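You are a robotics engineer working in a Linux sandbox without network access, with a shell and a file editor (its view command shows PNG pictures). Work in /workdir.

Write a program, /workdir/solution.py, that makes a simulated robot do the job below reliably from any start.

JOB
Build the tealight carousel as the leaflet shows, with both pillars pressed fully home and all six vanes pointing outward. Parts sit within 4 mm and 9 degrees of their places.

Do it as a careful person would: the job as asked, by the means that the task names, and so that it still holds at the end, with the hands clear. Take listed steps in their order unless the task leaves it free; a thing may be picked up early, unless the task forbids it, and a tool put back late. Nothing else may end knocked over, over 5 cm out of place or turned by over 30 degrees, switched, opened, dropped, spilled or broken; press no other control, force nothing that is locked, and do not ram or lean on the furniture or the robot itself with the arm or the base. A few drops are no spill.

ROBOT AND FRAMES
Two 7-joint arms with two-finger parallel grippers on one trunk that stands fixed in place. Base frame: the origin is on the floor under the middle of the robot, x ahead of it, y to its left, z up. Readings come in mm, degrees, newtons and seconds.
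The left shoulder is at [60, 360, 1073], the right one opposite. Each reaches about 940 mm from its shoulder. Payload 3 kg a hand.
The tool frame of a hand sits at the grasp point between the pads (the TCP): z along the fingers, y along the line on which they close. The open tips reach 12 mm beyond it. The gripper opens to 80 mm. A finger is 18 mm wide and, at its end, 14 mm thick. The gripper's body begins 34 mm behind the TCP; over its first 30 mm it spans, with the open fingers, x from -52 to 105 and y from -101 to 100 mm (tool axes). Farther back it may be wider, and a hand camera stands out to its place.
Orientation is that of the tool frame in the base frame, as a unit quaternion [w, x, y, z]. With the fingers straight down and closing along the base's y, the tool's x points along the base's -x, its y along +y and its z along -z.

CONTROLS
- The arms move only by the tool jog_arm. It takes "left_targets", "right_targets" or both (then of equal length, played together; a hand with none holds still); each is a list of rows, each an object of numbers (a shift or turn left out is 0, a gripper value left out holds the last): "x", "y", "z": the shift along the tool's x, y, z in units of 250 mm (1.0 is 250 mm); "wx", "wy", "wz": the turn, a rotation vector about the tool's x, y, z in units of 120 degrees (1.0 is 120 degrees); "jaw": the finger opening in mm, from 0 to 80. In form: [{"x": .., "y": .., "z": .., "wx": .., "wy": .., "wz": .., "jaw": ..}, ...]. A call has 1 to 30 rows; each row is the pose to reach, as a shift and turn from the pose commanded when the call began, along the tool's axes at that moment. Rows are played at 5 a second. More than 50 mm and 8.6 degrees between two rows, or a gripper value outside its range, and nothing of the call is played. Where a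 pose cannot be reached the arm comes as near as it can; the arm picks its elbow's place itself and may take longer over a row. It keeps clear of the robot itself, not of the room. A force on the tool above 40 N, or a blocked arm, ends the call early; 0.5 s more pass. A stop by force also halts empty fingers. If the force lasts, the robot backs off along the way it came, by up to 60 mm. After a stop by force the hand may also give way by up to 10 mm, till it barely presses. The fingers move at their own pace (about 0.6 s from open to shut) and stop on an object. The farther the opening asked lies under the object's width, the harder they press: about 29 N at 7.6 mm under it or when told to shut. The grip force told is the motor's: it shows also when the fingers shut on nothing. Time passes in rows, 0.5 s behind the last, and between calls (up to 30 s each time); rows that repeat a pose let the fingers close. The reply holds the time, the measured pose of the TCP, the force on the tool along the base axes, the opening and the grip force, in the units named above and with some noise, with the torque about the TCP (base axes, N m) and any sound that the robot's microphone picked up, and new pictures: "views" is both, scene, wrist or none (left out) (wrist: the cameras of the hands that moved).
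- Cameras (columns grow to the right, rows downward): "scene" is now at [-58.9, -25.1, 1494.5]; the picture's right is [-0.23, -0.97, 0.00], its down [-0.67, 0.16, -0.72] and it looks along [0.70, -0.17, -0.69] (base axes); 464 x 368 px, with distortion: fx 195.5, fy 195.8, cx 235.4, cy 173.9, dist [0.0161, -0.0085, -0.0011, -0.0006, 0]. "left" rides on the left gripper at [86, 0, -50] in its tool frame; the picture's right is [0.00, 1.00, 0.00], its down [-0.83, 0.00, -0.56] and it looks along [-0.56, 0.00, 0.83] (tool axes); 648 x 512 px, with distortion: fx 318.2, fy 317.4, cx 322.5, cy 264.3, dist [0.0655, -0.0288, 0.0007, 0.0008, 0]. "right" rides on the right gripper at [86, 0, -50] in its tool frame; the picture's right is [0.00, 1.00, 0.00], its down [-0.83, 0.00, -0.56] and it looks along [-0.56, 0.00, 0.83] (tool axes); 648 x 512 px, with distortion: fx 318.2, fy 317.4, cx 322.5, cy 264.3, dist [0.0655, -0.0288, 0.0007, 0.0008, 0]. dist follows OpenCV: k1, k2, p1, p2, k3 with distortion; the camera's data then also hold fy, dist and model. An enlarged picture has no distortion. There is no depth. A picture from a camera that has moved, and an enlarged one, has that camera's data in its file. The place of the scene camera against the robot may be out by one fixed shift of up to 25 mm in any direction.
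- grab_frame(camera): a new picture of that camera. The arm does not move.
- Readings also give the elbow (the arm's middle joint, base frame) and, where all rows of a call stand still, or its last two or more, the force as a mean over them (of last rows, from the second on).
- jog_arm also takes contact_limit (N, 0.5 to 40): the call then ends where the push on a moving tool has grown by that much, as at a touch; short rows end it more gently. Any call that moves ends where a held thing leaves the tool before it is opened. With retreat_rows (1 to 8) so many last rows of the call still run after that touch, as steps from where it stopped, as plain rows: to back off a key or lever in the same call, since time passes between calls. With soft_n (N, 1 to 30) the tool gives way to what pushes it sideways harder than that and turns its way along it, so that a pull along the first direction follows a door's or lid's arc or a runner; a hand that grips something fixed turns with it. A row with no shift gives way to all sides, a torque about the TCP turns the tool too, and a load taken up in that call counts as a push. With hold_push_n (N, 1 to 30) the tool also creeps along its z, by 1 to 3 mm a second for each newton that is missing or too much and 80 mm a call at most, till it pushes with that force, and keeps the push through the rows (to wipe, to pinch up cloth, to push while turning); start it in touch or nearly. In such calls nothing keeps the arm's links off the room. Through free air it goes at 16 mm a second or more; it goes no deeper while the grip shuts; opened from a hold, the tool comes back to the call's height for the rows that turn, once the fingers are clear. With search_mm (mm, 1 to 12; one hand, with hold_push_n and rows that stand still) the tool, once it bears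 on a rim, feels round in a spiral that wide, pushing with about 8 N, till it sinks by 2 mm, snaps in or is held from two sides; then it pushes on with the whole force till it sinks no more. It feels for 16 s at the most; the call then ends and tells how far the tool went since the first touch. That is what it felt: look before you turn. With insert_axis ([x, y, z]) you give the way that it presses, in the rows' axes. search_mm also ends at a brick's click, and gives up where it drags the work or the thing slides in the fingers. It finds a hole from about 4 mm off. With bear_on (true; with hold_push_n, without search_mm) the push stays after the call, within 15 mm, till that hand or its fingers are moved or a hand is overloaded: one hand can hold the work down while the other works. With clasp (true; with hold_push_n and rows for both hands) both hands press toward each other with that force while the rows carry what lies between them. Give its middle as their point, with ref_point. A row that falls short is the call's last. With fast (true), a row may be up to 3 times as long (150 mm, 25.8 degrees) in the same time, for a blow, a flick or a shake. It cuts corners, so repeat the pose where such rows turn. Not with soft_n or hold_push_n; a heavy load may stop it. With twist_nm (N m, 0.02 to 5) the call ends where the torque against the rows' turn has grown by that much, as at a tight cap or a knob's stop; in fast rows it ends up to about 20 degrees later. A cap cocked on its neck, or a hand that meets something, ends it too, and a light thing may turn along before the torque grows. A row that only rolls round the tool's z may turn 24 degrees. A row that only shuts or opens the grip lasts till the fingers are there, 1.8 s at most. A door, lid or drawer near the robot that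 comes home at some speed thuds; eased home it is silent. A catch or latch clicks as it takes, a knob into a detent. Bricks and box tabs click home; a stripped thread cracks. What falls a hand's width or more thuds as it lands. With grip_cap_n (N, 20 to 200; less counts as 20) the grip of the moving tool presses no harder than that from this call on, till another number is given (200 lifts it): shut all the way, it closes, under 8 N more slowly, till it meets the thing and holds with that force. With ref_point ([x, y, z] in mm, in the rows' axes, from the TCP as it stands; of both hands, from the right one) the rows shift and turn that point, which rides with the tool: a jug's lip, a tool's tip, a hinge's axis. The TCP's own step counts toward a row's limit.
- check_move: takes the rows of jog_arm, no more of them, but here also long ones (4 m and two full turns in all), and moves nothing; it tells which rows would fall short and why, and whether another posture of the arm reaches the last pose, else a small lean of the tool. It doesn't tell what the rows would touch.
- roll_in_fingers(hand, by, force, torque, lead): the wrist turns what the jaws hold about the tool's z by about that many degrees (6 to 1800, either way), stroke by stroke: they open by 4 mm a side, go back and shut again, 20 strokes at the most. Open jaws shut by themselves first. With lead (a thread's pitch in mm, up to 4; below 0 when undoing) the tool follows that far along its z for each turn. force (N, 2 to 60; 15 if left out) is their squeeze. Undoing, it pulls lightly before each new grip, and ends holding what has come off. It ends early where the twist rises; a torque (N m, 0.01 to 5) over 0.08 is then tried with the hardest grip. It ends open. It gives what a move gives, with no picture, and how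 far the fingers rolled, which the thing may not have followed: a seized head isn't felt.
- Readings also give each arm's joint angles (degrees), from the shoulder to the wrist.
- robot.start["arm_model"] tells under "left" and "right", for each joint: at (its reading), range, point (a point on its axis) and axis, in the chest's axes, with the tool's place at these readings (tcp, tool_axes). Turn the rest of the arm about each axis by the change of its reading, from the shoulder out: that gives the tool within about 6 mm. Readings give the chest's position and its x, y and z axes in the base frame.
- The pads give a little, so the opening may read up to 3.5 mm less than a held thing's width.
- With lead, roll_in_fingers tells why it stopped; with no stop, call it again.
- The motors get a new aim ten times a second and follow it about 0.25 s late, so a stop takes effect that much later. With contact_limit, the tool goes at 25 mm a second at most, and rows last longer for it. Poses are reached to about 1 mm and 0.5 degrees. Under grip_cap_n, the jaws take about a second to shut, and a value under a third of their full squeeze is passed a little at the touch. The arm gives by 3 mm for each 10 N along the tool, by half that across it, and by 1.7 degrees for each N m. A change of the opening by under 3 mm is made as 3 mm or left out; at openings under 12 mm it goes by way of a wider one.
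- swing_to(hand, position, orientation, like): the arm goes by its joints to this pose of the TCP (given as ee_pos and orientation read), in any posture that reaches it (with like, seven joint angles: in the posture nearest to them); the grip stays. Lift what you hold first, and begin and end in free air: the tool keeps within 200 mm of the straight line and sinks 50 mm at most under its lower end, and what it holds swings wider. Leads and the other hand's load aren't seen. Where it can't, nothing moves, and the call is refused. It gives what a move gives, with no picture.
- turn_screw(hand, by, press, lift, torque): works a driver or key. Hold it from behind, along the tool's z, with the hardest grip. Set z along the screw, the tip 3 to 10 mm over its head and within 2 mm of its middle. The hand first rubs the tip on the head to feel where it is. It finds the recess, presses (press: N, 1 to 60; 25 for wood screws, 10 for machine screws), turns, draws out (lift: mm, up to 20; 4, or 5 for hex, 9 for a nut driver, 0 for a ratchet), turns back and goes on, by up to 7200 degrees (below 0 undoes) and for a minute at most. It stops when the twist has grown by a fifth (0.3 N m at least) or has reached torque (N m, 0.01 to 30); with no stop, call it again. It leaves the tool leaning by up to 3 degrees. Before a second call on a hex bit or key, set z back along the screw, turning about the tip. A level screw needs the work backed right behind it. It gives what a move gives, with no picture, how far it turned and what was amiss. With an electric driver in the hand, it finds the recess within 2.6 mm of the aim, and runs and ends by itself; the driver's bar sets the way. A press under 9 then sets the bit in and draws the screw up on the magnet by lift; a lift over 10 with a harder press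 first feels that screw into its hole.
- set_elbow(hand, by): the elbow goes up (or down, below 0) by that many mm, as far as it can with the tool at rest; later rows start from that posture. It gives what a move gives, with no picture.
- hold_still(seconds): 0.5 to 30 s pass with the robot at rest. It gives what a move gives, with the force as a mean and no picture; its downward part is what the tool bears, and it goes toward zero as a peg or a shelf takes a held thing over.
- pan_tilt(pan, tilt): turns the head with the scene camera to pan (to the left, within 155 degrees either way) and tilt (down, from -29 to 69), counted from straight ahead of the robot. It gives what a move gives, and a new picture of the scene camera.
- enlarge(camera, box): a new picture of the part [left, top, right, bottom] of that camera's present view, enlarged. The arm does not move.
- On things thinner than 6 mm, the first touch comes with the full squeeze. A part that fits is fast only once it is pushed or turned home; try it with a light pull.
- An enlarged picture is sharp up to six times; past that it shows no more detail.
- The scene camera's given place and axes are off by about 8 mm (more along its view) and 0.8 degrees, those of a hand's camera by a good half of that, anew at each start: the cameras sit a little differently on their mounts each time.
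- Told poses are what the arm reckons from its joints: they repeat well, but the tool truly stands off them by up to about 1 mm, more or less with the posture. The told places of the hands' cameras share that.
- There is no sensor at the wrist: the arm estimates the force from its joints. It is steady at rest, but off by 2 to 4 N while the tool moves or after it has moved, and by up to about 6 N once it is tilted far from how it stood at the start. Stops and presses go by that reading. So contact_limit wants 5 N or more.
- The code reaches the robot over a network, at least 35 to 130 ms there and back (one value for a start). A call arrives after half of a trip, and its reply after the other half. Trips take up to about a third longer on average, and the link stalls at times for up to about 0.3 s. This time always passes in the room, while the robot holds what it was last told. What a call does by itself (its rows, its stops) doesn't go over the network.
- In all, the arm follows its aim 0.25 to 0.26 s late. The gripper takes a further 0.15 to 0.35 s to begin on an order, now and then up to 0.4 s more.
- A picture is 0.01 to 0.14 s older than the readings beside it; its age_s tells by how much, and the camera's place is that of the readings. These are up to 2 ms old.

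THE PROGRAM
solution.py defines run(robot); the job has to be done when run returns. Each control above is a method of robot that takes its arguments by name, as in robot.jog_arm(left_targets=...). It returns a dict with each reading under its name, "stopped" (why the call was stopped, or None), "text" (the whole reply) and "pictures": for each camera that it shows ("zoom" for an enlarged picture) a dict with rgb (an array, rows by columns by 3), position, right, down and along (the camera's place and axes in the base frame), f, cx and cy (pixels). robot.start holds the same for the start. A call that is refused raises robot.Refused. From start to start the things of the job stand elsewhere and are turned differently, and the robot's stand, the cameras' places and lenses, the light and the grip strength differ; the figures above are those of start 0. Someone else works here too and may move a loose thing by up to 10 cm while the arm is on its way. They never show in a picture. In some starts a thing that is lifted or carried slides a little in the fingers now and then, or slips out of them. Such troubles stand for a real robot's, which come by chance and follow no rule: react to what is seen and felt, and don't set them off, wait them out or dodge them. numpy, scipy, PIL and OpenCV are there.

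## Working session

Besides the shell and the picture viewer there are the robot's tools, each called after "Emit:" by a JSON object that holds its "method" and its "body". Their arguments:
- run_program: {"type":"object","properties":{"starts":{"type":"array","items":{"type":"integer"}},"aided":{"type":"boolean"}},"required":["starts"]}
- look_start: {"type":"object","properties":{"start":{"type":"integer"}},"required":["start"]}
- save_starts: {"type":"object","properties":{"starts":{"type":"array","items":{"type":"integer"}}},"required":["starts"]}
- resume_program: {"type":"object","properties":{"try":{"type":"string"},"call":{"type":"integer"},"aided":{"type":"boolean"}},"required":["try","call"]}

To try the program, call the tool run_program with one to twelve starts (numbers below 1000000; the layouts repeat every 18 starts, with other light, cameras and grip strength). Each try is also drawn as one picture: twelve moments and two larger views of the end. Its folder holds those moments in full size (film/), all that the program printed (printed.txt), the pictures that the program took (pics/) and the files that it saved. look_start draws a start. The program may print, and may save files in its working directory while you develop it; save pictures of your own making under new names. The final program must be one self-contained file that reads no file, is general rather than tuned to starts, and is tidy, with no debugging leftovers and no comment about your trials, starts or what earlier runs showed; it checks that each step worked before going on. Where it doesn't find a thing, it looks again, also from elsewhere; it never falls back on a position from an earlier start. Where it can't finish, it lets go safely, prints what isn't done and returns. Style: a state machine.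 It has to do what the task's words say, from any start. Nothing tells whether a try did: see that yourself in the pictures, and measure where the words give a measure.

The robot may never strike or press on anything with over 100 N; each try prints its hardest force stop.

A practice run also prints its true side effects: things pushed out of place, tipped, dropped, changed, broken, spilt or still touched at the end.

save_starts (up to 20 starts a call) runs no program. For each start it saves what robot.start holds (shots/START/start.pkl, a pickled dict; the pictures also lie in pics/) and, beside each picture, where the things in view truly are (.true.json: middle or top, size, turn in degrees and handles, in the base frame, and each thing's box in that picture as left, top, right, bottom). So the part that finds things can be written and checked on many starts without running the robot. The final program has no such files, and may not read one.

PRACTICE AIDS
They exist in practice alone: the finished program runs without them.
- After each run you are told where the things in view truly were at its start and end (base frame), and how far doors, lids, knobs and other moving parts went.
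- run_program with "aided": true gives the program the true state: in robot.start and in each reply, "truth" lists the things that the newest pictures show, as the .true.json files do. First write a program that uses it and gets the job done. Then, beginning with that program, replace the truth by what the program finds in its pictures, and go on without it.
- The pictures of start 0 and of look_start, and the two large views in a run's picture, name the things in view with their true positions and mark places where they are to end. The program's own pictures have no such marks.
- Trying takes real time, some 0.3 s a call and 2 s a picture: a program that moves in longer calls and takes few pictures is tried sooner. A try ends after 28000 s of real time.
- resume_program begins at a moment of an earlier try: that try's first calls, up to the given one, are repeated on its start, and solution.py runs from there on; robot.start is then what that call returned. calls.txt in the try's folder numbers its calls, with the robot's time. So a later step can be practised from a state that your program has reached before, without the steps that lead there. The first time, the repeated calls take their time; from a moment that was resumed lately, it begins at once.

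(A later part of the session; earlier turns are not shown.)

```bash
cd /workdir && cat src/g_planner.py
```

```text
# ---------------------------------------------------------------------------------------------------------------------
# Planning: grasps, and the way of a part from where it lies to its seat
# ---------------------------------------------------------------------------------------------------------------------

PLAY, BACK_OFF, LIFT = 12.0, 55.0, 40.0
STOP_COST, SWAP_COST, BLOCKED = 2.5, 3.5, 100.0


class Grasps:
    """The ways to hold a shape: tool poses in its frame, each of which stands for its copies turned by the spins."""

    def __init__(self, shape, spins, *fans):
        poses, widths, costs = (np.concatenate(column) for column in zip(*fans))
        hands = hand_solids(poses, widths + 2)
        beyond_pads = [1, 2, *range(4, len(hands.halves))]
        hands = Solids(hands.poses[:, beyond_pads], hands.halves[beyond_pads], hands.roundings[beyond_pads])
        fits = clearances(hands, shape.solids).min(1) > 2
        self.shape, self.spins = shape, spins
        self.poses, self.widths, self.costs = poses[fits], widths[fits], costs[fits]

    def every(self, spins):
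        return (spins @ self.poses[:, None]).reshape(-1, 4, 4)

    def beside(self, grip, width, spins):
        """The cost of each grasp in each spin for a second hand, while the first holds the shape by the grip."""
        tools = self.every(spins)
        costs = np.full(len(tools), np.inf)
        apart = angle(tools[:, :3, 2], grip[:3, 2])
        keep = apart > 65
        hands = hand_solids(tools[keep], np.repeat(self.widths, len(spins))[keep] + PLAY)
        gaps = clearances(hands, hand_solids(grip, width + PLAY), 20.0)
        costs[keep] = crowding(gaps - 4, 0) + np.square((apart[keep] - 115) / 60)
        return costs.reshape(len(self.poses), -1)

    def swaps(self):
        spins = self.spins[::max(1, len(self.spins) // 8)]
        return np.array([self.beside(grip, width, spins).min(1) for grip, width in zip(self.poses, self.widths)])

    def on_table(self, grips, widths, rest):
        """The cost of each grip while the shape lies in this rest on an empty table."""
        tools = rest @ grips
        table = Solids(shift([(0, 0, -50.0)]), np.array([[999, 999, 50.0]]), np.zeros(1))
        lean = angle(tools[:, :3, 2], -Z)
        return np.where(lean < 50, crowding(clearances(hand_solids(tools, widths + PLAY), table), 1.5) + lean / 90, np.inf)


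def fan(point, closing, ahead, width, pitches, cost=0.0, depth=3.5):
    """Grasps with the pads' point at this depth on the given point, pitched about the line on which they close."""
    upright = frame(np.cross(closing, ahead), closing, ahead, point)
    poses = (upright @ about(Y, np.array(pitches, float)) @ shift(-depth * Z))[:, None] @ about(Z, np.array([0, 180.0]))
    poses = poses.reshape(-1, 4, 4)
    return poses, np.full(len(poses), float(width)), np.full(len(poses), cost)


def round_fan(height, width, pitches, cost=0.0, depth=3.5):
    return fan(height * Z, Y, -Z, width, pitches, cost, depth)


def stem_fan(x, up, pitches, cost):
    return fan((x, 0, 6.4 + up), Y, -up * Z, 6.5, pitches, cost, 6.5)


ALL_ROUND = about(Z, np.arange(0, 360, 15.0))
GRASPS = {grasps.shape: grasps for grasps in (
    Grasps(TEALIGHT, ALL_ROUND,
           round_fan(12, 38, (0, 10, 20, 30), 0.2, 8), round_fan(13.5, 38, (20, 30, 40), 0.5, 8),
           round_fan(8.5, 38, range(0, 46, 15), 0, 6), round_fan(6, 38, range(75, 181, 15), 0.3, 7)),
    Grasps(TURNTABLE, ALL_ROUND,
           round_fan(192, 5.6, range(0, 91, 15)), round_fan(150, 5.6, range(45, 121, 25), 0.3),
           round_fan(100, 14, range(45, 121, 25), 0.3)),
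    Grasps(TREE, ALL_ROUND,
           round_fan(34, 21, range(0, 91, 10), 0, 7), round_fan(18.5, 26.8, range(30, 121, 15), 0.1, 6)),
    Grasps(PILLAR, ALL_ROUND,
           round_fan(124, 19, range(0, 91, 15)), round_fan(95, 16, range(45, 121, 25), 0.4),
           round_fan(45, 16, range(60, 121, 30), 0.6)),
    Grasps(BEAM, np.concatenate([about(Z, np.array([0, 180.0])) @ flip for flip in (HERE, shift(BEAM_TOP * Z) @ about(X, 180.0))]),
           fan((37, 0, 7.5), Y, -Z, 21.6, range(-20, 21, 10), 0, 7.5), fan((30, 0, 7.5), Y, -Z, 21.6, (-10, 0, 10), 0.1, 7.5),
           fan((45, 0, 7.5), Y, -Z, 21.6, (-10, 0, 10), 0.2, 7.5), fan((37, 2, 5), Z, -Y, 10, (-20, 0, 20), 0.3, 6),
           fan((-37, 2, 5), Z, -Y, 10, (-20, 0, 20), 0.3, 6)),
    Grasps(FINIAL, ALL_ROUND, round_fan(9.5, 18, range(0, 46, 10), 0, 6), round_fan(8.5, 18, range(55, 136, 20), 0.2, 7.5)),
    Grasps(HUB, ALL_ROUND, round_fan(26, 16, range(0, 41, 10), 0, 5), round_fan(9, 58, range(0, 181, 20), 0.5, 6)),
    Grasps(VANE, HERE[None],
           *(stem_fan(x, 1, range(-45, 46, 15), cost) for x, cost in ((5, 0.1), (12, 0), (19, 0.3))),
           stem_fan(14, -1, (-30, -15, 0, 15, 30), 0.2),
           *(fan((18, 0.5 * side, 6.4), Z, -side * Y, 12.8, range(-45, 46, 15), 0.1, 7.5) for side in (1, -1)),
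           *(fan(carry(BLADE, (x, 0, 0))[0], BLADE[:3, 2], -X, 1.8, pitches, 0.5)
             for x, pitches in ((72, range(-90, 91, 15)), (56, (-90, -75, -60, 60, 75, 90))))))}


def crowding(gaps, least):
    """A cost for small gaps; a gap under the least one blocks the way."""
    lack = np.maximum(least - gaps, 0).sum(-1)
    return np.maximum(np.exp(-np.maximum(gaps, least) / 2.5) - 0.04, 0).sum(-1) + 2 * lack + BLOCKED * (lack > 0)


Pick = namedtuple("Pick", "cost hand part approach grip width opening posture")
NO_PICK = Pick(np.inf, *[None] * 7)
Move = namedtuple("Move", "cost pose posture")
Swap = namedtuple("Swap", "cost grip width giver taker")


def backed(tools, by=BACK_OFF):
    return tools @ shift(np.multiply.outer(by, -Z))


def about_pads(rotvecs):
    return shift(7 * Z) @ turn(rotvecs) @ shift(-7 * Z)


def raised(poses, by=LIFT):
    return shift(np.multiply.outer(by, Z)) @ poses


class Planner:
    def __init__(self, cell):
        self.cell, self.failures = cell, []

    def worth_a_try(self, hand, tools):
        palm = carry(tools, list(itertools.product((-20, 20), (-101, 101), (-34, -200))))
        return hand.arm.may_reach(tools) & (palm[..., 2].min(1) > self.cell.top - 20)

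    def reach(self, hand, tools, widths, but=(), lift=LIFT):
        """The cost of working at each tool pose, with its ways in and out, and the arm's postures there."""
        postures, usable = np.zeros((len(tools), 7)), self.worth_a_try(hand, tools)
        if usable.any():
            postures[usable], usable[usable.copy()] = hand.arm.solve(tools[usable])
        costs = np.where(usable, 0.6 * hand.arm.strain(postures), np.inf)
        bodies = self.cell.at_rest(*but)
        others = joined([body.solids for body in bodies])
        least = np.concatenate([[-2.5 if body.may_be_brushed else 1.0] * len(body.shape.lumps) for body in bodies])
        gaps = np.full((len(tools), len(least)), 99.0)
        ways = [tools, backed(tools, 18), backed(tools, BACK_OFF), raised(tools, lift / 2), raised(tools, lift)]
        for i, way in enumerate(ways):
            k = np.flatnonzero(np.isfinite(costs))
            if len(k):
                movers = hand_solids(way[k], widths[k] + PLAY)
                if i % 2 == 0:
                    moved, reached = hand.arm.solve(way[k], postures[k], 6 if i else 0)
                    costs[k[~reached]] = np.inf
                    movers = joined([movers, hand.arm.solids(moved)])
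                gaps[k] = np.minimum(gaps[k], clearances(movers, others, 12.0) - (0, 0, 3, 0, 1)[i])
                costs[(gaps < least - 15).any(1)] = np.inf
        return costs + crowding(gaps, least), postures

    def seat_costs(self, hand, goals, grips, widths, lift):
        """For each grip and goal pose of the part, the cost of setting it there and the arm's posture."""
        tools = (goals @ grips[:, None]).reshape(-1, 4, 4)
        costs, postures = self.reach(hand, tools, np.repeat(widths, len(goals)), lift=lift)
        costs += np.where(widths < 3, 6, 0).repeat(len(goals)) + angle(tools[:, :3, 2], -Z) / 90
        return costs.reshape(len(grips), -1), postures.reshape(len(grips), -1, 7)

    def outlook(self, shape, goal, lift):
        """For each hand and grasp, the cost of the rest of the way to the goal; and the same for each rest on the table."""
        grasps, cell = GRASPS[shape], self.cell
        direct = {hand: self.seat_costs(hand, goal @ grasps.spins, grasps.poses, grasps.widths, lift)[0].min(1)
                  for hand in cell.hands}
        rests = self.rests(shape)
        tables = np.array([grasps.on_table(grasps.every(grasps.spins), np.repeat(grasps.widths, len(grasps.spins)), rest)
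                           .reshape(len(grasps.poses), -1).min(1) for rest in rests]).reshape(len(rests), len(grasps.poses))
        held = dict(direct)
        for _ in range(4):
            lying = (tables + grasps.costs + np.minimum(*held.values())).min(1, initial=np.inf)
            for hand in cell.hands:
                held[hand] = np.min([direct[hand], STOP_COST + (tables + lying[:, None]).min(0, initial=np.inf),
                                     SWAP_COST + (grasps.swaps + grasps.costs + held[cell.other(hand)]).min(1)], 0)
        return held, lying

    @staticmethod
    def rests(shape):
        """The poses in which the shape can be put down without rolling off or toppling."""
        return [] if shape is TURNTABLE else shape.usual

    def pick(self, hand, part, onward):
        """The best way for the hand to pick the part up, given the cost of the onward way with each grasp.

        In a tight spot the grasp is varied by a spin about the part's axis, a pitch and a lesser depth, and the hand
        may come with a roll and a twist against it, for the part turns into line as the fingers shut.
        """
        grasps = GRASPS[part.shape]
        plain, racked = grasps.every(grasps.spins), self.cell.stands_in_hole(part)
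        is_round = grasps.spins is ALL_ROUND
        limits = np.array([8 * is_round, 7, 3, 14 if racked else 22, 0 if racked or is_round else 35])

        def rated(index, variations, count):
            spin, pitch, less, roll, twist = variations.T
            grips = backed(about(Z, spin) @ plain[index] @ about_pads(np.outer(pitch, Y)), np.abs(less))
            approaches = grips @ about_pads(np.outer(roll, X) + np.outer(twist, Z))
            tools, kind = part.pose @ approaches, index // len(grasps.spins)
            costs = (grasps.costs + onward)[kind] + np.square(variations / (99, 30, 2.2, 8 if racked else 14, 20)).sum(1)
            costs += angle(tools[:, :3, 2], -Z) / 90
            for failed in self.failures:
                costs += 3 * np.exp(-np.square(step_between(failed, tools) / 25).sum(1))
            k = np.flatnonzero((costs < BLOCKED) & self.worth_a_try(hand, tools))
            k = k[np.argsort(costs[k] + RANDOM.exponential(1.0, len(k)))[:count]]
            openings = grasps.widths[kind] + (np.abs(roll) + np.abs(twist)) / 2.5
            reaching, postures = self.reach(hand, tools[k], openings[k], [part])
            return [(Pick(costs[i] + cost, hand, part, approaches[i], grips[i], grasps.widths[kind[i]], openings[i], posture),
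                     index[i], variations[i]) for i, cost, posture in zip(k, reaching, postures) if cost < np.inf]

        picks = rated(np.arange(len(plain)), np.zeros((len(plain), 5)), 500)
        if min((pick.cost for pick, _, _ in picks), default=np.inf) > onward.min() + 1.5:
            picks += rated(RANDOM.integers(len(plain), size=8000), RANDOM.uniform(-1, 1, (8000, 5)) * limits, 900)
            for size in (0.5, 0.35, 0.25, 0.15) if picks else ():
                picks = sorted(picks, key=lambda entry: entry[0].cost)[:30]
                index, variations = (np.repeat([entry[i] for entry in picks], 10, 0) for i in (1, 2))
                picks += rated(index, np.clip(variations + RANDOM.normal(size=variations.shape) * size * limits,
                                              -limits, limits), 300)
        return min((pick for pick, _, _ in picks), key=lambda pick: pick.cost, default=NO_PICK)

    def best_pick(self, parts, held):
        best = NO_PICK
        for hand, part in itertools.product(sorted(held, key=lambda hand: held[hand].min()), parts):
            if held[hand].min() + 1 < best.cost:
                best = min(best, self.pick(hand, part, held[hand]), key=lambda pick: pick.cost)
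        return best

    def seating(self, hand, goals, penalties, lift):
        """The best of the goal poses for the hand's load."""
        costs, postures = self.seat_costs(hand, goals, hand.grip[None], np.array([hand.opening]), lift)
        best = (costs[0] + penalties).argmin()
        return Move(costs[0, best] + penalties[best], goals[best], postures[0, best])

    def stop(self, hand, lying, count=1500):
        """The best place to put the hand's load down on the table, within both arms' reach."""
        cell, shape = self.cell, hand.load.shape
        rests = self.rests(shape)
        if not rests:
            return Move(np.inf, None, None)
        which = RANDOM.integers(len(rests), size=count)
        spots = RANDOM.uniform((-205, -320, 0), (0, 110, 0), (count, 3)) + origin(cell.fixtures[0].pose)
        poses = shift(spots) @ about(Z, RANDOM.uniform(0, 360, count)) @ np.array(rests)[which]
        others = joined([body.solids for body in cell.at_rest() if body.shape is not BENCH])
        gaps = clearances(shape.solids.at(poses), others, 90.0)
        tall = carry(others.poses, np.zeros(3))[:, 0, 2] > cell.top + 45
        costs = STOP_COST + lying[which] + np.exp(-gaps / np.where(tall, 40, 15)).sum(1)
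        costs += np.maximum(length(spots - cell.right.arm.points[0]) - 760, 0) / 25
        k = np.argsort(np.where(gaps.min(1) > 8, costs, np.inf))[:min(400, (gaps.min(1) > 8).sum())]
        tools = poses[k] @ hand.grip
        reaching, postures = self.reach(hand, tools, np.full(len(k), hand.opening))
        costs = costs[k] + reaching + angle(tools[:, :3, 2], -Z) / 90
        return Move(costs.min(), poses[k[costs.argmin()]], postures[costs.argmin()])

    def swap(self, giver, held, count=2500):
        """The best way to pass the giver's load to the other hand."""
        cell, grasps = self.cell, GRASPS[giver.load.shape]
        taker = cell.other(giver)
        costs = (grasps.beside(giver.grip, giver.opening, grasps.spins) + (grasps.costs + held[taker])[:, None]).ravel()
        grips, widths = grasps.every(grasps.spins), np.repeat(grasps.widths, len(grasps.spins))
        tools = Rotation.random(4 * count, RANDOM).as_matrix()
        tools = tools[(tools[:, 2, 2] < 0.3) & (tools[:, 1, 2] * giver.side < 0)][:count]
        spots = RANDOM.uniform((-185, -110, 130), (-70, 90, 290), (len(tools), 3)) + origin(cell.fixtures[0].pose)
        tools, turns = shift(spots), tools
        tools[:, :3, :3] = turns
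        postures, reached = giver.arm.solve(tools)
        strains = giver.arm.strain(postures) + (spots[:, 2] - cell.top) / 300
        k = np.flatnonzero(reached & (strains < 2.2))
        others = joined([body.solids for body in cell.at_rest()])
        k = k[clearances(giver.solids(postures[k]), others, 25.0).min(1) >= 25]
        tools, postures, strains = tools[k], postures[k], strains[k]
        best = Swap(np.inf, *[None] * 4)
        for i in np.argsort(costs)[:12]:
            if SWAP_COST + costs[i] < best.cost:
                goals = tools @ inverse(giver.grip) @ grips[i]
                taking, reached = taker.arm.solve(goals)
                reached &= goals[:, 1, 2] * taker.side < 0
                totals = np.where(reached, 0.6 * (strains + taker.arm.strain(taking)), np.inf)
                k = np.argsort(totals)[:40]
                waiting, reached = taker.arm.solve(backed(goals[k]), taking[k])
                leaving, left = giver.arm.solve(backed(tools[k]), postures[k])
                movers = joined([taker.solids(at, widths[i] + PLAY) for at in (taking[k], waiting)]
                                + [giver.solids(leaving, giver.opening + PLAY)])
                gaps = np.min([clearances(movers, others, 25.0).min(1),
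                               clearances(taker.arm.solids(taking[k]), giver.solids(postures[k]), 25.0).min(1),
                               clearances(giver.arm.solids(postures[k]), taker.solids(taking[k]), 25.0).min(1)], 0)
                totals = np.where(reached & left & (gaps >= 25), SWAP_COST + costs[i] + totals[k], np.inf)
                j = totals.argmin()
                best = min(best, Swap(totals[j], grips[i], widths[i], postures[k[j]], waiting[j]), key=lambda s: s.cost)
        return best

    def spin(self, part, height, width, degrees):
        """The best way to take the part by its axis, from above at this height, and to turn it by the degrees."""
        grips, picks = ALL_ROUND @ shift(height * Z) @ DOWNWARD, []
        others = joined([body.solids for body in self.cell.at_rest(part)])
        for hand in self.cell.hands:
            costs, postures = self.reach(hand, part.pose @ grips, np.full(len(grips), width), [part])
            turned = postures
            for so_far in np.linspace(0, degrees, 9)[1:]:
                turned, reached = hand.arm.solve(part.pose @ about(Z, so_far) @ grips, turned)
                gaps = clearances(hand.solids(turned, width + PLAY), others).min(1)
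                costs += np.where(reached & (gaps > 0.5), hand.arm.strain(turned) / 8, np.inf)
            best = costs.argmin()
            picks.append(Pick(costs[best], hand, part, grips[best], grips[best], width, width, postures[best]))
        return min(picks, key=lambda pick: pick.cost)

    def poke(self, part, point):
        """The best way to set one tip of the shut fingers on this point of the part, from above."""
        grips, picks = shift(point) @ ALL_ROUND @ DOWNWARD @ shift((0, -4.5, -PAD_TIP)), []
        for hand in self.cell.hands:
            costs, postures = self.reach(hand, part.pose @ grips, np.full(len(grips), -PLAY), [part])
            best = costs.argmin()
            picks.append(Pick(costs[best], hand, part, grips[best], grips[best], 0, 0, postures[best]))
        return min(picks, key=lambda pick: pick.cost)

    def vantage(self, hand, points, subjects=(), unlike=(), keep_clear=(), distance=190.0, count=4000):
        """A posture from which the hand's camera sees the points well, and from another side than the eyes unlike."""
        cell, other, centre = self.cell, self.cell.other(hand), points.mean(0)
        distances = distance * RANDOM.uniform(1, 2.3, count)
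        sights = about(Z, RANDOM.uniform(-150, 150, count)) @ about(Y, RANDOM.uniform(12, 80, count))
        rolls = RANDOM.uniform(-40, 40, count) + RANDOM.choice([0, 0, 180], count)
        cameras = (shift(centre) @ sights @ frame(Y, Z, X) @ shift(np.outer(-distances, Z)) @ about(Z, rolls)
                   @ about(X, RANDOM.uniform(-18, 0, count)))
        tools = cameras @ inverse(hand.mount)
        tools = tools[hand.arm.may_reach(tools) & ((tools[:, 1, 3] - centre[1]) * hand.side > 50)]
        postures, reached = hand.arm.solve(tools)
        postures = np.concatenate([hand.posture[None], postures[reached]])
        hands = [other.solids(posture) for posture in (other.posture, *keep_clear)]
        others = joined([body.solids for body in cell.at_rest()] + hands)
        usable = clearances(hand.solids(postures), others, 30.0).min(1) >= 30
        usable[0] = not keep_clear or clearances(hand.solids(postures[:1]), joined(hands), 30.0).min() >= 25
        postures, stays = postures[usable], np.flatnonzero(usable) == 0
        cameras = hand.arm.forward(postures) @ hand.mount
        eyes = origin(cameras)
        costs = length(eyes - centre) / 250 + 0.3 * hand.arm.strain(postures) - 0.3 * stays
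        for eye in unlike:
            costs += 1.5 * np.square(unit(eyes - centre) @ unit(eye - centre))
        screens = [body.solids for body in cell.at_rest(*subjects)] + [other.solids(other.posture, other.opening)]
        for point in points:
            local = carry(inverse(cameras), point)[:, 0]
            away = local[:, :2] / np.maximum(local[:, 2:], 1)
            outside = (np.abs(away[:, 0]) > 0.85) | (away[:, 1] < -0.7) | (away[:, 1] > 0.35)
            rays = shift(point) @ inverse(levelled(eyes - point)) @ shift(6 * Z)
            ray = Solids(shift([(0, 0, distance / 2)]), np.array([[0.5, 0.5, distance / 2]]), np.zeros(1))
            hidden = clearances(ray.at(rays), joined(screens), 1.0).min(1) < 0
            costs += np.where(outside, 6, 4 * hidden) / len(points)
        if not len(costs):
            raise Mishap(f"the {hand.name} camera can't get a view")
        return postures[costs.argmin()]
```

```bash
cd /workdir && cat src/i_machine.py; tail -5 runs/012_start2/calls.txt; ls runs/012_start2 | head -20
```

```text
# ---------------------------------------------------------------------------------------------------------------------
# The state machine
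# ---------------------------------------------------------------------------------------------------------------------

HOVER, NEAR = 25.0, 4.0
TOUCH, PRESS = 8.0, 30.0
MOST_PICKS, MOST_MISHAPS = 10, 25
# Where the parts that spin freely are taken to turn them: height and width.
SPIN_GRIPS = {TURNTABLE: (SPINDLE_TOP - 6, 5.6), HUB: (HUB_TOP + 25, 16.0)}


def around(point, radius):
    return point + radius * np.concatenate([np.eye(3), -np.eye(3)])


class Builder:
    """Each state is a method that does one step, checks it and returns the next state."""

    def __init__(self, robot):
        self.cell = Cell(robot)
        self.seats = leaflet()
        self.stock, self.planner = Stock(self.cell, self.seats), Planner(self.cell)
        self.seat = self.hand = self.plan = self.outlook = None
        self.picks, self.spins, self.mishaps, self.inspected = {}, {}, 0, False

    def run(self):
        state = self.survey
        while state:
            try:
                state = state()
            except Mishap as mishap:
                print(f"While in state '{state.__name__}': {mishap}.")
                self.mishaps += 1
                state = self.recover if self.mishaps < MOST_MISHAPS else self.finish

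    # States

    def survey(self):
        self.stock.survey()
        if not self.seats[0].part:
            raise Mishap("the base is not in sight")
        self.inspected = True
        return self.choose

    def choose(self):
        """Settles on the next step of the leaflet."""
        cell = self.cell
        carriers = [hand for hand in cell.hands if hand.load]
        seat = self.seat = self.next_seat()
        if carriers:
            self.hand = carriers[0]
            return self.route
        if seat is None:
            return self.survey if not self.inspected else self.spin if self.spin_needed() else self.finish
        if seat.part:
            return self.press
        if self.spin_needed():
            return self.spin
        self.picks[seat] = self.picks.get(seat, 0) + 1
        if self.picks[seat] > MOST_PICKS:
            return self.finish
        parts = [part for part in cell.parts if part.shape is seat.shape and not part.seat]
        if not parts:
            raise Mishap(f"no {seat.shape.name} is in sight")
        self.outlook = self.planner.outlook(seat.shape, seat.pose(), seat.depth + HOVER)
        self.plan = self.planner.best_pick(parts, self.outlook[0])
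        if self.plan.cost >= BLOCKED:
            raise Mishap(f"there is no way to get at a {seat.shape.name}")
        return self.approach

    def approach(self):
        """Brings the open hand before the part, and looks whether that lies as it was thought to."""
        cell, pick = self.cell, self.plan
        hand, part, expected = pick.hand, pick.part, pick.part.pose
        cell.set_jaws(hand, pick.opening + PLAY)
        self.go_near(hand, backed(part.pose @ pick.approach), pick.posture)
        support = self.stock.measure({part: RESTING}, [hand], around(part.centre, part.shape.radius + 5), (5.0, 2.0, 0.8))
        if support[part] < 0.4:
            raise Mishap(f"the {part.shape.name} is not where it was")
        self.hand, self.inspected = hand, False
        return self.choose if length(step_between(expected @ pick.approach, part.pose @ pick.approach)) > 6 else self.grasp

    def grasp(self):
        cell, pick, hand, part = self.cell, self.plan, self.hand, self.plan.part
        self.planner.failures.append(part.pose @ pick.approach)
        self.close_on(hand, part, pick.approach, pick.width)
        part.pose = hand.tool @ inverse(pick.grip)
        hand.take(part)
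        cell.slide_freely(hand, raised(hand.tool), 8.0)
        self.look_at_load(hand)
        self.planner.failures.pop()
        return self.route

    def route(self):
        """Chooses for the load between its seat, a stop on the table and the other hand."""
        planner, hand, seat = self.planner, self.hand, self.seat
        shape, other = hand.load.shape, self.cell.other(hand)
        if seat is None or seat.shape is not shape or seat.part:
            options = [(planner.stop(hand, np.zeros(len(shape.usual))), self.put_down)]
        else:
            held, lying = self.outlook
            spins = GRASPS[shape].spins
            needs_spin = (shape in SPIN_GRIPS) * (heading(spins).round() % (360 / max(shape.symmetry, 1)) != 0)
            options = [(planner.seating(hand, seat.pose() @ spins, 3.0 * needs_spin, seat.depth + HOVER), self.insert)]
            if STOP_COST + lying.min(initial=np.inf) < options[0][0].cost:
                options.append((planner.stop(hand, lying), self.put_down))
            if SWAP_COST + held[other].min() < min(plan.cost for plan, _ in options):
                options.append((planner.swap(hand, held), self.hand_over))
        self.plan, state = min(options, key=lambda option: option[0].cost)
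        if self.plan.cost >= BLOCKED:
            raise Mishap(f"there is no way on for the {shape.name}")
        return state

    def put_down(self):
        hand, move = self.hand, self.plan
        self.go_near(hand, raised(move.pose) @ hand.grip, move.posture)
        self.look_at_load(hand)
        self.cell.slide(hand, raised(move.pose, -0.3) @ hand.grip, 4.0, contact_limit=TOUCH)
        self.let_go(hand)
        return self.choose

    def hand_over(self):
        cell, swap, giver, part = self.cell, self.plan, self.hand, self.hand.load
        taker = cell.other(giver)
        cell.set_jaws(taker, swap.width + PLAY)
        cell.travel(giver, swap.giver)
        cell.travel(taker, swap.taker)
        support = self.stock.measure({part: (2, 2, 2, 2, 6, 2)}, [taker, giver], around(part.centre, part.shape.radius + 5))
        if support[part] < 0.3:
            raise Mishap(f"the {part.shape.name} can't be made out between the hands")
        self.close_on(taker, part, swap.grip, swap.width)
        giver.drop()
        taker.take(part)
        self.hand = taker
        self.open_and_leave(giver)
        self.look_at_load(taker)
        cell.park(giver)
        return self.route

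    def insert(self):
        """Lines the load up over each gate of its seat and lowers it through, feeling for anything in the way."""
        cell, hand, seat, move = self.cell, self.hand, self.seat, self.plan
        spin = inverse(seat.pose()) @ move.pose

        def tool_at(height):
            return seat.pose(height) @ spin @ hand.grip

        def left_to_go():
            return seat.misfit(hand.load.pose)[1]

        self.go_near(hand, tool_at(seat.depth + HOVER), move.posture)
        self.post_observer(hand, move.posture)
        self.measure_seat(hand.load, seat.depth + HOVER / 2)
        for gate, goal in zip(seat.gates, [gate + NEAR for gate in seat.gates[1:]] + [-0.8]):
            for _ in range(4):
                for _ in range(3):
                    cell.slide_freely(hand, tool_at(gate + NEAR), 5.0, contact_limit=2 * TOUCH)
                    self.measure_seat(hand.load, gate)
                    if length(step_between(seat.pose(gate + NEAR) @ spin, hand.load.pose) * (1, 1, 0, 0.4, 0.4, 0.2)) < 0.7:
                        break
                if goal > 0:
                    cell.slide(hand, tool_at(gate - 8), 2.0, contact_limit=TOUCH)
                if goal < 0 or left_to_go() < gate - 6:
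                    cell.slide(hand, tool_at(goal), 2.0, contact_limit=TOUCH * (2 if seat.shape is PILLAR else 1))
                if left_to_go() < max(goal, 0) + (seat.depth / 2 if seat.shape is PILLAR else 1.5):
                    break
            else:
                cell.slide(hand, tool_at(seat.depth + HOVER))
                raise Mishap(f"the {seat.shape.name} won't go in")
        return self.release

    def release(self):
        cell, hand, seat, part = self.cell, self.hand, self.seat, self.hand.load
        self.let_go(hand)
        self.measure_seat(part, 0.0)
        if not seat.holds(part):
            raise Mishap(f"the {seat.shape.name} doesn't sit right")
        seat.fill(part)
        return self.choose

    def press(self):
        """Presses the pillar home with a fingertip on its pin."""
        cell, seat = self.cell, self.seat
        self.picks[seat] = self.picks.get(seat, 0) + 1
        if self.picks[seat] > MOST_PICKS:
            return self.finish
        pick = self.planner.poke(seat.part, (PILLAR_HEIGHT + PIN_HEIGHT) * Z)
        if pick.cost >= BLOCKED:
            raise Mishap("there is no way to get at the top of the pillar")
        hand = self.hand = pick.hand
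        cell.set_jaws(hand, 0)
        self.go_near(hand, backed(seat.part.pose @ pick.approach), pick.posture)
        cell.slide_freely(hand, backed(seat.part.pose @ pick.approach, 3.0), 8.0, contact_limit=TOUCH)
        before = hand.force
        cell.call("jog_arm", **{f"{hand.name}_targets": [{}] * 20}, hold_push_n=PRESS)
        pushed = (hand.force - before)[2]
        cell.slide(hand, backed(hand.tool))
        self.post_observer(hand, hand.posture)
        self.measure_seat(seat.part, 0.0)
        seat.pressed = seat.misfit(seat.part.pose)[1] < 0.8
        self.inspected = False
        return self.choose

    def spin(self):
        """Turns the turntable or the hub on its axis."""
        cell, (seat, degrees) = self.cell, self.spin_needed()
        part, self.spins[seat] = seat.part, self.spins.get(seat, 0) + 1
        degrees, pick = min(((way, self.planner.spin(part, *SPIN_GRIPS[part.shape], way))
                             for way in {degrees, degrees - 360 * np.sign(degrees) * (abs(degrees) > 120)}),
                            key=lambda option: option[1].cost)
        if pick.cost >= BLOCKED:
            raise Mishap(f"there is no way to turn the {part.shape.name}")
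        hand = self.hand = pick.hand
        cell.set_jaws(hand, pick.width + PLAY)
        self.go_near(hand, backed(part.pose @ pick.grip), pick.posture)
        points = around(carry(part.pose, HUB_TOP * Z)[0], 50)
        self.stock.measure({part: BUILT_IN[part.shape]}, [hand], np.vstack([points, origin(part.pose @ pick.grip)]))
        self.close_on(hand, part, pick.grip, pick.width)
        start, tool = part.pose, hand.tool
        for share in (0.5, 1):
            cell.slide_freely(hand, tool @ about(Z, -share * degrees))
        part.pose = start @ about(Z, degrees)
        self.stock.carry_along({part: start})
        self.open_and_leave(hand)
        self.stock.measure({part: BUILT_IN[part.shape]}, [hand], points)
        self.inspected = False
        return self.choose

    def recover(self):
        """Gets the hands out of whatever they were in the middle of."""
        for hand in self.cell.hands:
            if hand.load:
                self.look_at_load(hand)
            else:
                self.open_and_leave(hand)
        return self.survey

    def finish(self):
        for hand in self.cell.hands:
            try:
                if hand.load:
                    self.hand, self.plan = hand, self.planner.stop(hand, np.zeros(len(hand.load.shape.usual)))
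                    if self.plan.cost < BLOCKED:
                        self.put_down()
                self.cell.park(hand)
            except Mishap as mishap:
                print(f"While clearing the hands: {mishap}.")
        missing = [seat.shape.name for seat in self.seats if not seat.done]
        print("Not in place: " + ", ".join(missing) + "." if missing else "The carousel is built.")

    # What the states share

    def next_seat(self):
        """The first open seat of the leaflet; of the two for the trees, the one that is nearer."""
        seats = [seat for seat in self.seats if not seat.done]
        if seats and seats[0].shape is TREE:
            return min((seat for seat in seats if seat.shape is TREE), key=lambda seat: seat.pose()[0, 3])
        return seats[0] if seats else None

    def spin_needed(self):
        """The seat whose part has to be turned before the next step, and by how much.

        A tree's hole has to face the robot. Before the hub goes on and at the end, the leaflet's picture counts.
        """
        shape = self.seat.shape if self.seat else None
        if shape in (TREE, HUB, None):
            seat = self.seat.parent if shape else self.seats[-1].parent
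            degrees = heading(inverse(seat.part.pose) @ seat.pose()) + np.arange(0, 360, 90 if shape is TREE else 360 / seat.shape.symmetry)
            degrees = (degrees + 180) % 360 - 180
            costs = (seat.part.pose @ about(Z, degrees) @ self.seat.place)[:, 0, 3] if shape is TREE else np.abs(degrees)
            if abs(degrees[costs.argmin()]) > (15 if shape is TREE else 3) and self.spins.get(seat, 0) < 4:
                return seat, degrees[costs.argmin()]
        return None

    def go_near(self, hand, tool, posture):
        """Brings the tool to a pose near the one that it has in the posture."""
        self.cell.travel(hand, hand.arm.solve(tool[None], posture[None])[0][0], posture)

    def close_on(self, hand, part, approach, width):
        self.cell.slide_freely(hand, part.pose @ approach, 5.0, contact_limit=TOUCH)
        self.cell.set_jaws(hand, 0)
        if not width - 4.5 < hand.opening < width + 3:
            raise Mishap(f"the {hand.name} fingers stand at {hand.opening:.1f} mm, not on the {part.shape.name}")

    def let_go(self, hand):
        hand.drop()
        self.open_and_leave(hand)

    def open_and_leave(self, hand):
        self.cell.set_jaws(hand, min(hand.opening + PLAY, 80))
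        self.cell.slide(hand, backed(hand.tool), 8.0)

    def look_at_load(self, hand):
        part = hand.load
        if self.stock.measure({part: IN_FINGERS}, [hand], around(part.centre, part.shape.radius + 5))[part] < 0.3:
            raise Mishap(f"the {part.shape.name} doesn't lie in the fingers as it should")

    def post_observer(self, hand, posture):
        """Brings the other hand's camera to where it sees the seat from the side."""
        seat, observer = self.seat, self.cell.other(hand)
        points = np.concatenate([carry(seat.pose(gate), [(0, 0, 2), (0, 0, HOVER)]) for gate in seat.gates])
        leaving = hand.arm.solve(backed(hand.arm.forward(posture))[None], posture[None])[0][0]
        subjects = [guide.part for guide in seat.guides] + [seat.part]
        self.cell.travel(observer, self.planner.vantage(observer, points, subjects, [origin(hand.camera)], [posture, leaving]))

    def measure_seat(self, part, height):
        """Measures the part against what bears it, with both cameras."""
        seat, hand = self.seat, self.hand
        loose = {guide.part: BUILT_IN[guide.shape] for guide in seat.guides}
        loose[part] = IN_FINGERS if hand.load else (1.5, 1.5, 1.5, 3, 3, 3)
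        points = np.vstack([around(origin(seat.pose(height)), 45), carry(part.pose, part.shape.corners[::5])])
        support = self.stock.measure(loose, [hand, self.cell.other(hand)], points)
        for body in loose:
            if support[body] < 0.3:
                raise Mishap(f"the {body.shape.name} is not where it should be")


def run(robot):
    Builder(robot).run()
204 317.3 s jog_arm
205 319.5 s jog_arm
206 320.6 s hold_still
207 320.7 s enlarge
208 320.8 s enlarge
calls.txt
cp027.pkl
cp064.pkl
cp093.pkl
cp119.pkl
cp149.pkl
cp209.pkl
film
film.png
m001.jpg
m001.pkl
m002.jpg
m002.pkl
m003.jpg
m003.pkl
m004.jpg
m004.pkl
m005.jpg
m005.pkl
m006.jpg
```

```bash
cd /workdir && cat runs/012_start2/printed.txt | cut -c1-230; head -5 runs/012_start2/calls.txt
```

```text
  0    0s SURVEY 
 27   40s    parts 20 seated 1 top 740.2 [794.5 -25.1 740.2]
 27   40s APPROACH right tealight cost 1.0 at [636.0 113.2 760.5] tilt 10 w 38.0 skew [-0.0 -0.0 -0.0] part tilt 0
 33   79s    m001 teal 0.88 [-0.1 0.9 1.4 0.5 -0.1 -0.5] drift 
 38   87s    m002 teal 0.80 [0.6 0.0 -0.5 -0.3 0.5 0.0] drift 
 38   87s INSERT right cost 0.6 opening 36.5
 45   98s    m003 base 0.97 [0.6 0.4 0.1 -0.0 -0.0 -0.1] | teal 0.69 [-0.5 -0.0 0.3 0.0 -0.1 -0.0] misfit [0.3 29.9 0.2] drift [-0.1 0.1 -0.2]
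 49  101s    m004 base 0.94 [0.3 -0.3 0.1 0.0 -0.0 -0.1] | teal 0.70 [-0.1 -0.0 0.1 -0.0 -0.0 0.0] misfit [0.8 9.6 0.4] drift [0.1 0.1 -0.1]
 53  104s    m005 base 0.98 [0.0 0.3 0.1 0.0 -0.0 -0.0] | teal 0.69 [0.0 0.0 -0.0 -0.0 -0.0 0.0] misfit [0.4 9.5 0.4] drift [0.1 0.2 -0.2]
 54  106s    slide right off [0.0 -0.1 2.3 -0.0 -0.4 -0.1] F [0.5 -0.2 1.6] [1.5 -1.2 4.7]
 55  107s    slide right off [-0.1 -0.2 -2.6 0.1 0.1 -0.0] F [1.5 -1.2 4.7] [0.1 -0.3 -0.2]
 58  108s    m006 base 0.97 [-0.0 -0.1 0.1 0.0 -0.0 -0.0] | teal 0.72 [0.0 -0.0 -0.0 0.0 -0.0 0.0] misfit [0.1 7.1 0.2] drift [0.2 0.2 -0.1]
 59  110s    slide right off [0.2 -0.0 1.9 0.0 -0.1 -0.0] F [0.1 -0.6 -0.1] [1.1 -0.7 5.1]
 64  116s    m007 base 0.93 [-0.1 0.1 0.0 0.0 -0.0 0.1] | teal 0.83 [-0.4 0.2 0.3 0.1 0.0 -0.2] misfit [0.2 1.3 0.1] drift [0.2 0.3 -0.2]
 64  116s APPROACH right tealight cost 0.9 at [704.6 43.6 760.5] tilt 1 w 38.0 skew [0.0 0.0 0.0] part tilt 1
 72  130s    m008 teal 0.86 [0.3 0.1 1.5 0.1 -0.5 0.1] drift 
 77  138s    m009 teal 0.88 [0.5 -0.1 0.1 0.2 0.1 0.0] drift 
 77  138s INSERT right cost 0.3 opening 35.9
 83  147s    m010 base 0.95 [-0.3 -0.2 -0.1 0.0 -0.0 0.1] | teal 0.67 [-0.4 -0.1 0.3 -0.2 -0.3 0.1] misfit [1.0 30.4 0.4] drift [-0.1 0.3 -0.2]
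 87  151s    m011 base 0.96 [-0.0 0.4 -0.1 0.0 -0.0 -0.0] | teal 0.66 [0.0 -0.0 -0.0 -0.1 -0.0 0.0] misfit [0.2 9.7 0.3] drift [-0.1 0.4 -0.4]
 88  153s    STOP jog_arm stopped in row 7 (right hand): the force on the tool changed by as much as was asked; the commanded pose now lies on the row's line, as far along as t
 88  153s    slide right off [-0.0 -0.3 1.7 0.2 -0.2 0.1] F [0.7 0.7 0.8] [0.9 0.1 1.1]
 93  158s    m012 base 0.94 [-0.1 0.0 -0.1 -0.0 -0.0 0.1] | teal 0.88 [0.0 0.2 0.2 0.1 0.2 -0.4] misfit [0.1 1.1 0.3] drift [-0.1 0.4 -0.2]
 93  158s APPROACH right tealight cost 1.3 at [649.8 -102.6 760.3] tilt 21 w 38.0 skew [0.0 -0.0 0.0] part tilt 1
 98  166s    m013 teal 0.79 [-0.0 0.3 1.1 -0.9 0.1 -1.8] drift 
103  174s    m014 teal 0.50 [0.7 -0.0 0.6 0.3 -3.4 -0.1] drift 
103  174s INSERT right cost 0.7 opening 36.5
109  185s    m015 base 0.91 [0.2 -0.0 0.2 0.0 -0.0 -0.2] | teal 0.66 [-0.1 0.1 -0.1 -0.0 2.8 -0.0] misfit [1.2 30.3 2.8] drift [0.1 0.1 -0.3]
113  188s    m016 base 0.89 [-0.2 -0.2 0.0 0.0 -0.0 0.1] | teal 0.59 [-0.2 0.0 -0.2 -0.1 0.5 0.1] misfit [0.3 9.9 0.8] drift [0.1 0.2 -0.3]
114  190s    slide right off [0.3 0.2 2.0 0.1 -0.4 0.1] F [0.9 -0.8 3.1] [2.1 0.0 5.9]
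119  196s    m017 base 0.91 [0.4 0.0 0.2 0.0 -0.0 0.1] | teal 0.81 [0.3 0.3 0.3 0.2 0.3 -0.1] misfit [0.6 1.3 0.2] drift [0.3 0.6 -0.1]
119  196s APPROACH right tealight cost 0.6 at [573.0 -87.7 760.8] tilt 2 w 38.0 skew [0.0 0.0 -0.0] part tilt 2
125  204s    m018 teal 0.98 [-0.4 0.4 1.1 -0.7 1.5 -0.0] drift 
128  212s    slide right off [0.1 1.4 0.2 -0.0 0.0 -0.0] F [0.5 -0.9 1.4] [0.5 -0.3 -1.6]
130  213s    m019 teal 0.93 [0.1 0.2 -0.2 0.0 0.4 -0.0] drift 
130  213s INSERT right cost 0.3 opening 35.9
135  218s    m020 base 0.90 [-0.2 -0.1 -0.2 -0.0 -0.0 0.1] | teal 0.70 [-0.2 0.0 0.2 -0.0 -0.2 -0.1] misfit [0.5 30.2 0.2] drift [0.1 0.4 -0.1]
139  221s    m021 base 0.93 [-0.3 0.2 -0.1 -0.0 -0.0 -0.2] | teal 0.71 [-0.1 -0.0 0.1 -0.0 -0.1 -0.1] misfit [0.8 10.1 0.2] drift [-0.0 0.6 -0.2]
143  224s    m022 base 0.94 [0.3 -0.1 -0.0 0.0 -0.0 -0.0] | teal 0.71 [-0.1 0.0 0.1 -0.0 -0.0 -0.1] misfit [0.5 9.1 0.3] drift [0.2 0.6 -0.2]
144  226s    slide right off [-0.0 -0.2 2.0 -0.0 0.0 -0.1] F [0.7 0.8 2.4] [0.2 -0.1 4.9]
149  231s    m023 base 0.95 [-0.2 0.1 0.0 0.0 0.0 0.1] | teal 0.93 [-0.6 0.5 0.1 0.2 -0.2 -0.1] misfit [0.5 1.3 0.2] drift [0.0 0.6 -0.1]
149  231s APPROACH right turntable cost 0.6 at [859.5 -174.0 911.4] tilt 29 w 5.6 skew [0.0 0.0 0.0] part tilt 29
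155  241s    m024 turn 0.93 [0.4 0.8 -0.0 -0.1 0.2 -0.0] drift 
160  249s    m025 turn 0.94 [0.1 -0.0 0.1 0.1 0.2 -0.3] drift 
160  249s INSERT right cost 0.1 opening 5.4
While in state 'insert': swing_to was refused: it found no way there; nothing moved.
161  249s RECOVER 
165  254s    m026 turn 0.96 [0.1 -0.0 0.0 0.1 -0.0 -0.2] drift 
165  254s SURVEY 
193  296s    parts 20 seated 5 top 740.2 [794.5 -25.1 740.2]
193  296s INSERT right cost 0.1 opening 5.4
199  308s    m027 base 0.79 [-0.0 0.3 0.1 -0.0 0.0 -0.1] | turn 0.98 [0.8 0.0 0.0 -0.1 -0.2 -0.2] misfit [1.0 45.9 0.3] drift [-0.4 0.3 -0.3]
203  311s    m028 base 0.81 [-0.1 0.2 0.1 0.0 0.0 0.0] | turn 0.97 [0.7 -0.0 -0.1 -0.0 -0.2 -0.1] misfit [0.6 25.6 0.3] drift [-0.5 0.5 -0.3]
204  316s    slide right off [0.7 0.2 1.7 -0.1 -0.1 0.2] F [1.3 -0.5 1.1] [0.8 -0.1 3.6]
209  321s    m029 base 0.83 [0.1 -0.1 0.1 0.0 0.0 -0.0] | turn 0.96 [-0.8 -0.2 -0.1 0.1 0.1 -0.5] misfit [0.3 0.7 0.1] drift [-0.5 0.4 -0.2]
209  321s dev stop
209  321s end; real 227 s, cpu 66 s, mishaps 1
1 2.2 s swing_to
2 3.3 s hold_still
3 3.4 s enlarge
4 6.1 s swing_to
5 7.2 s hold_still
```

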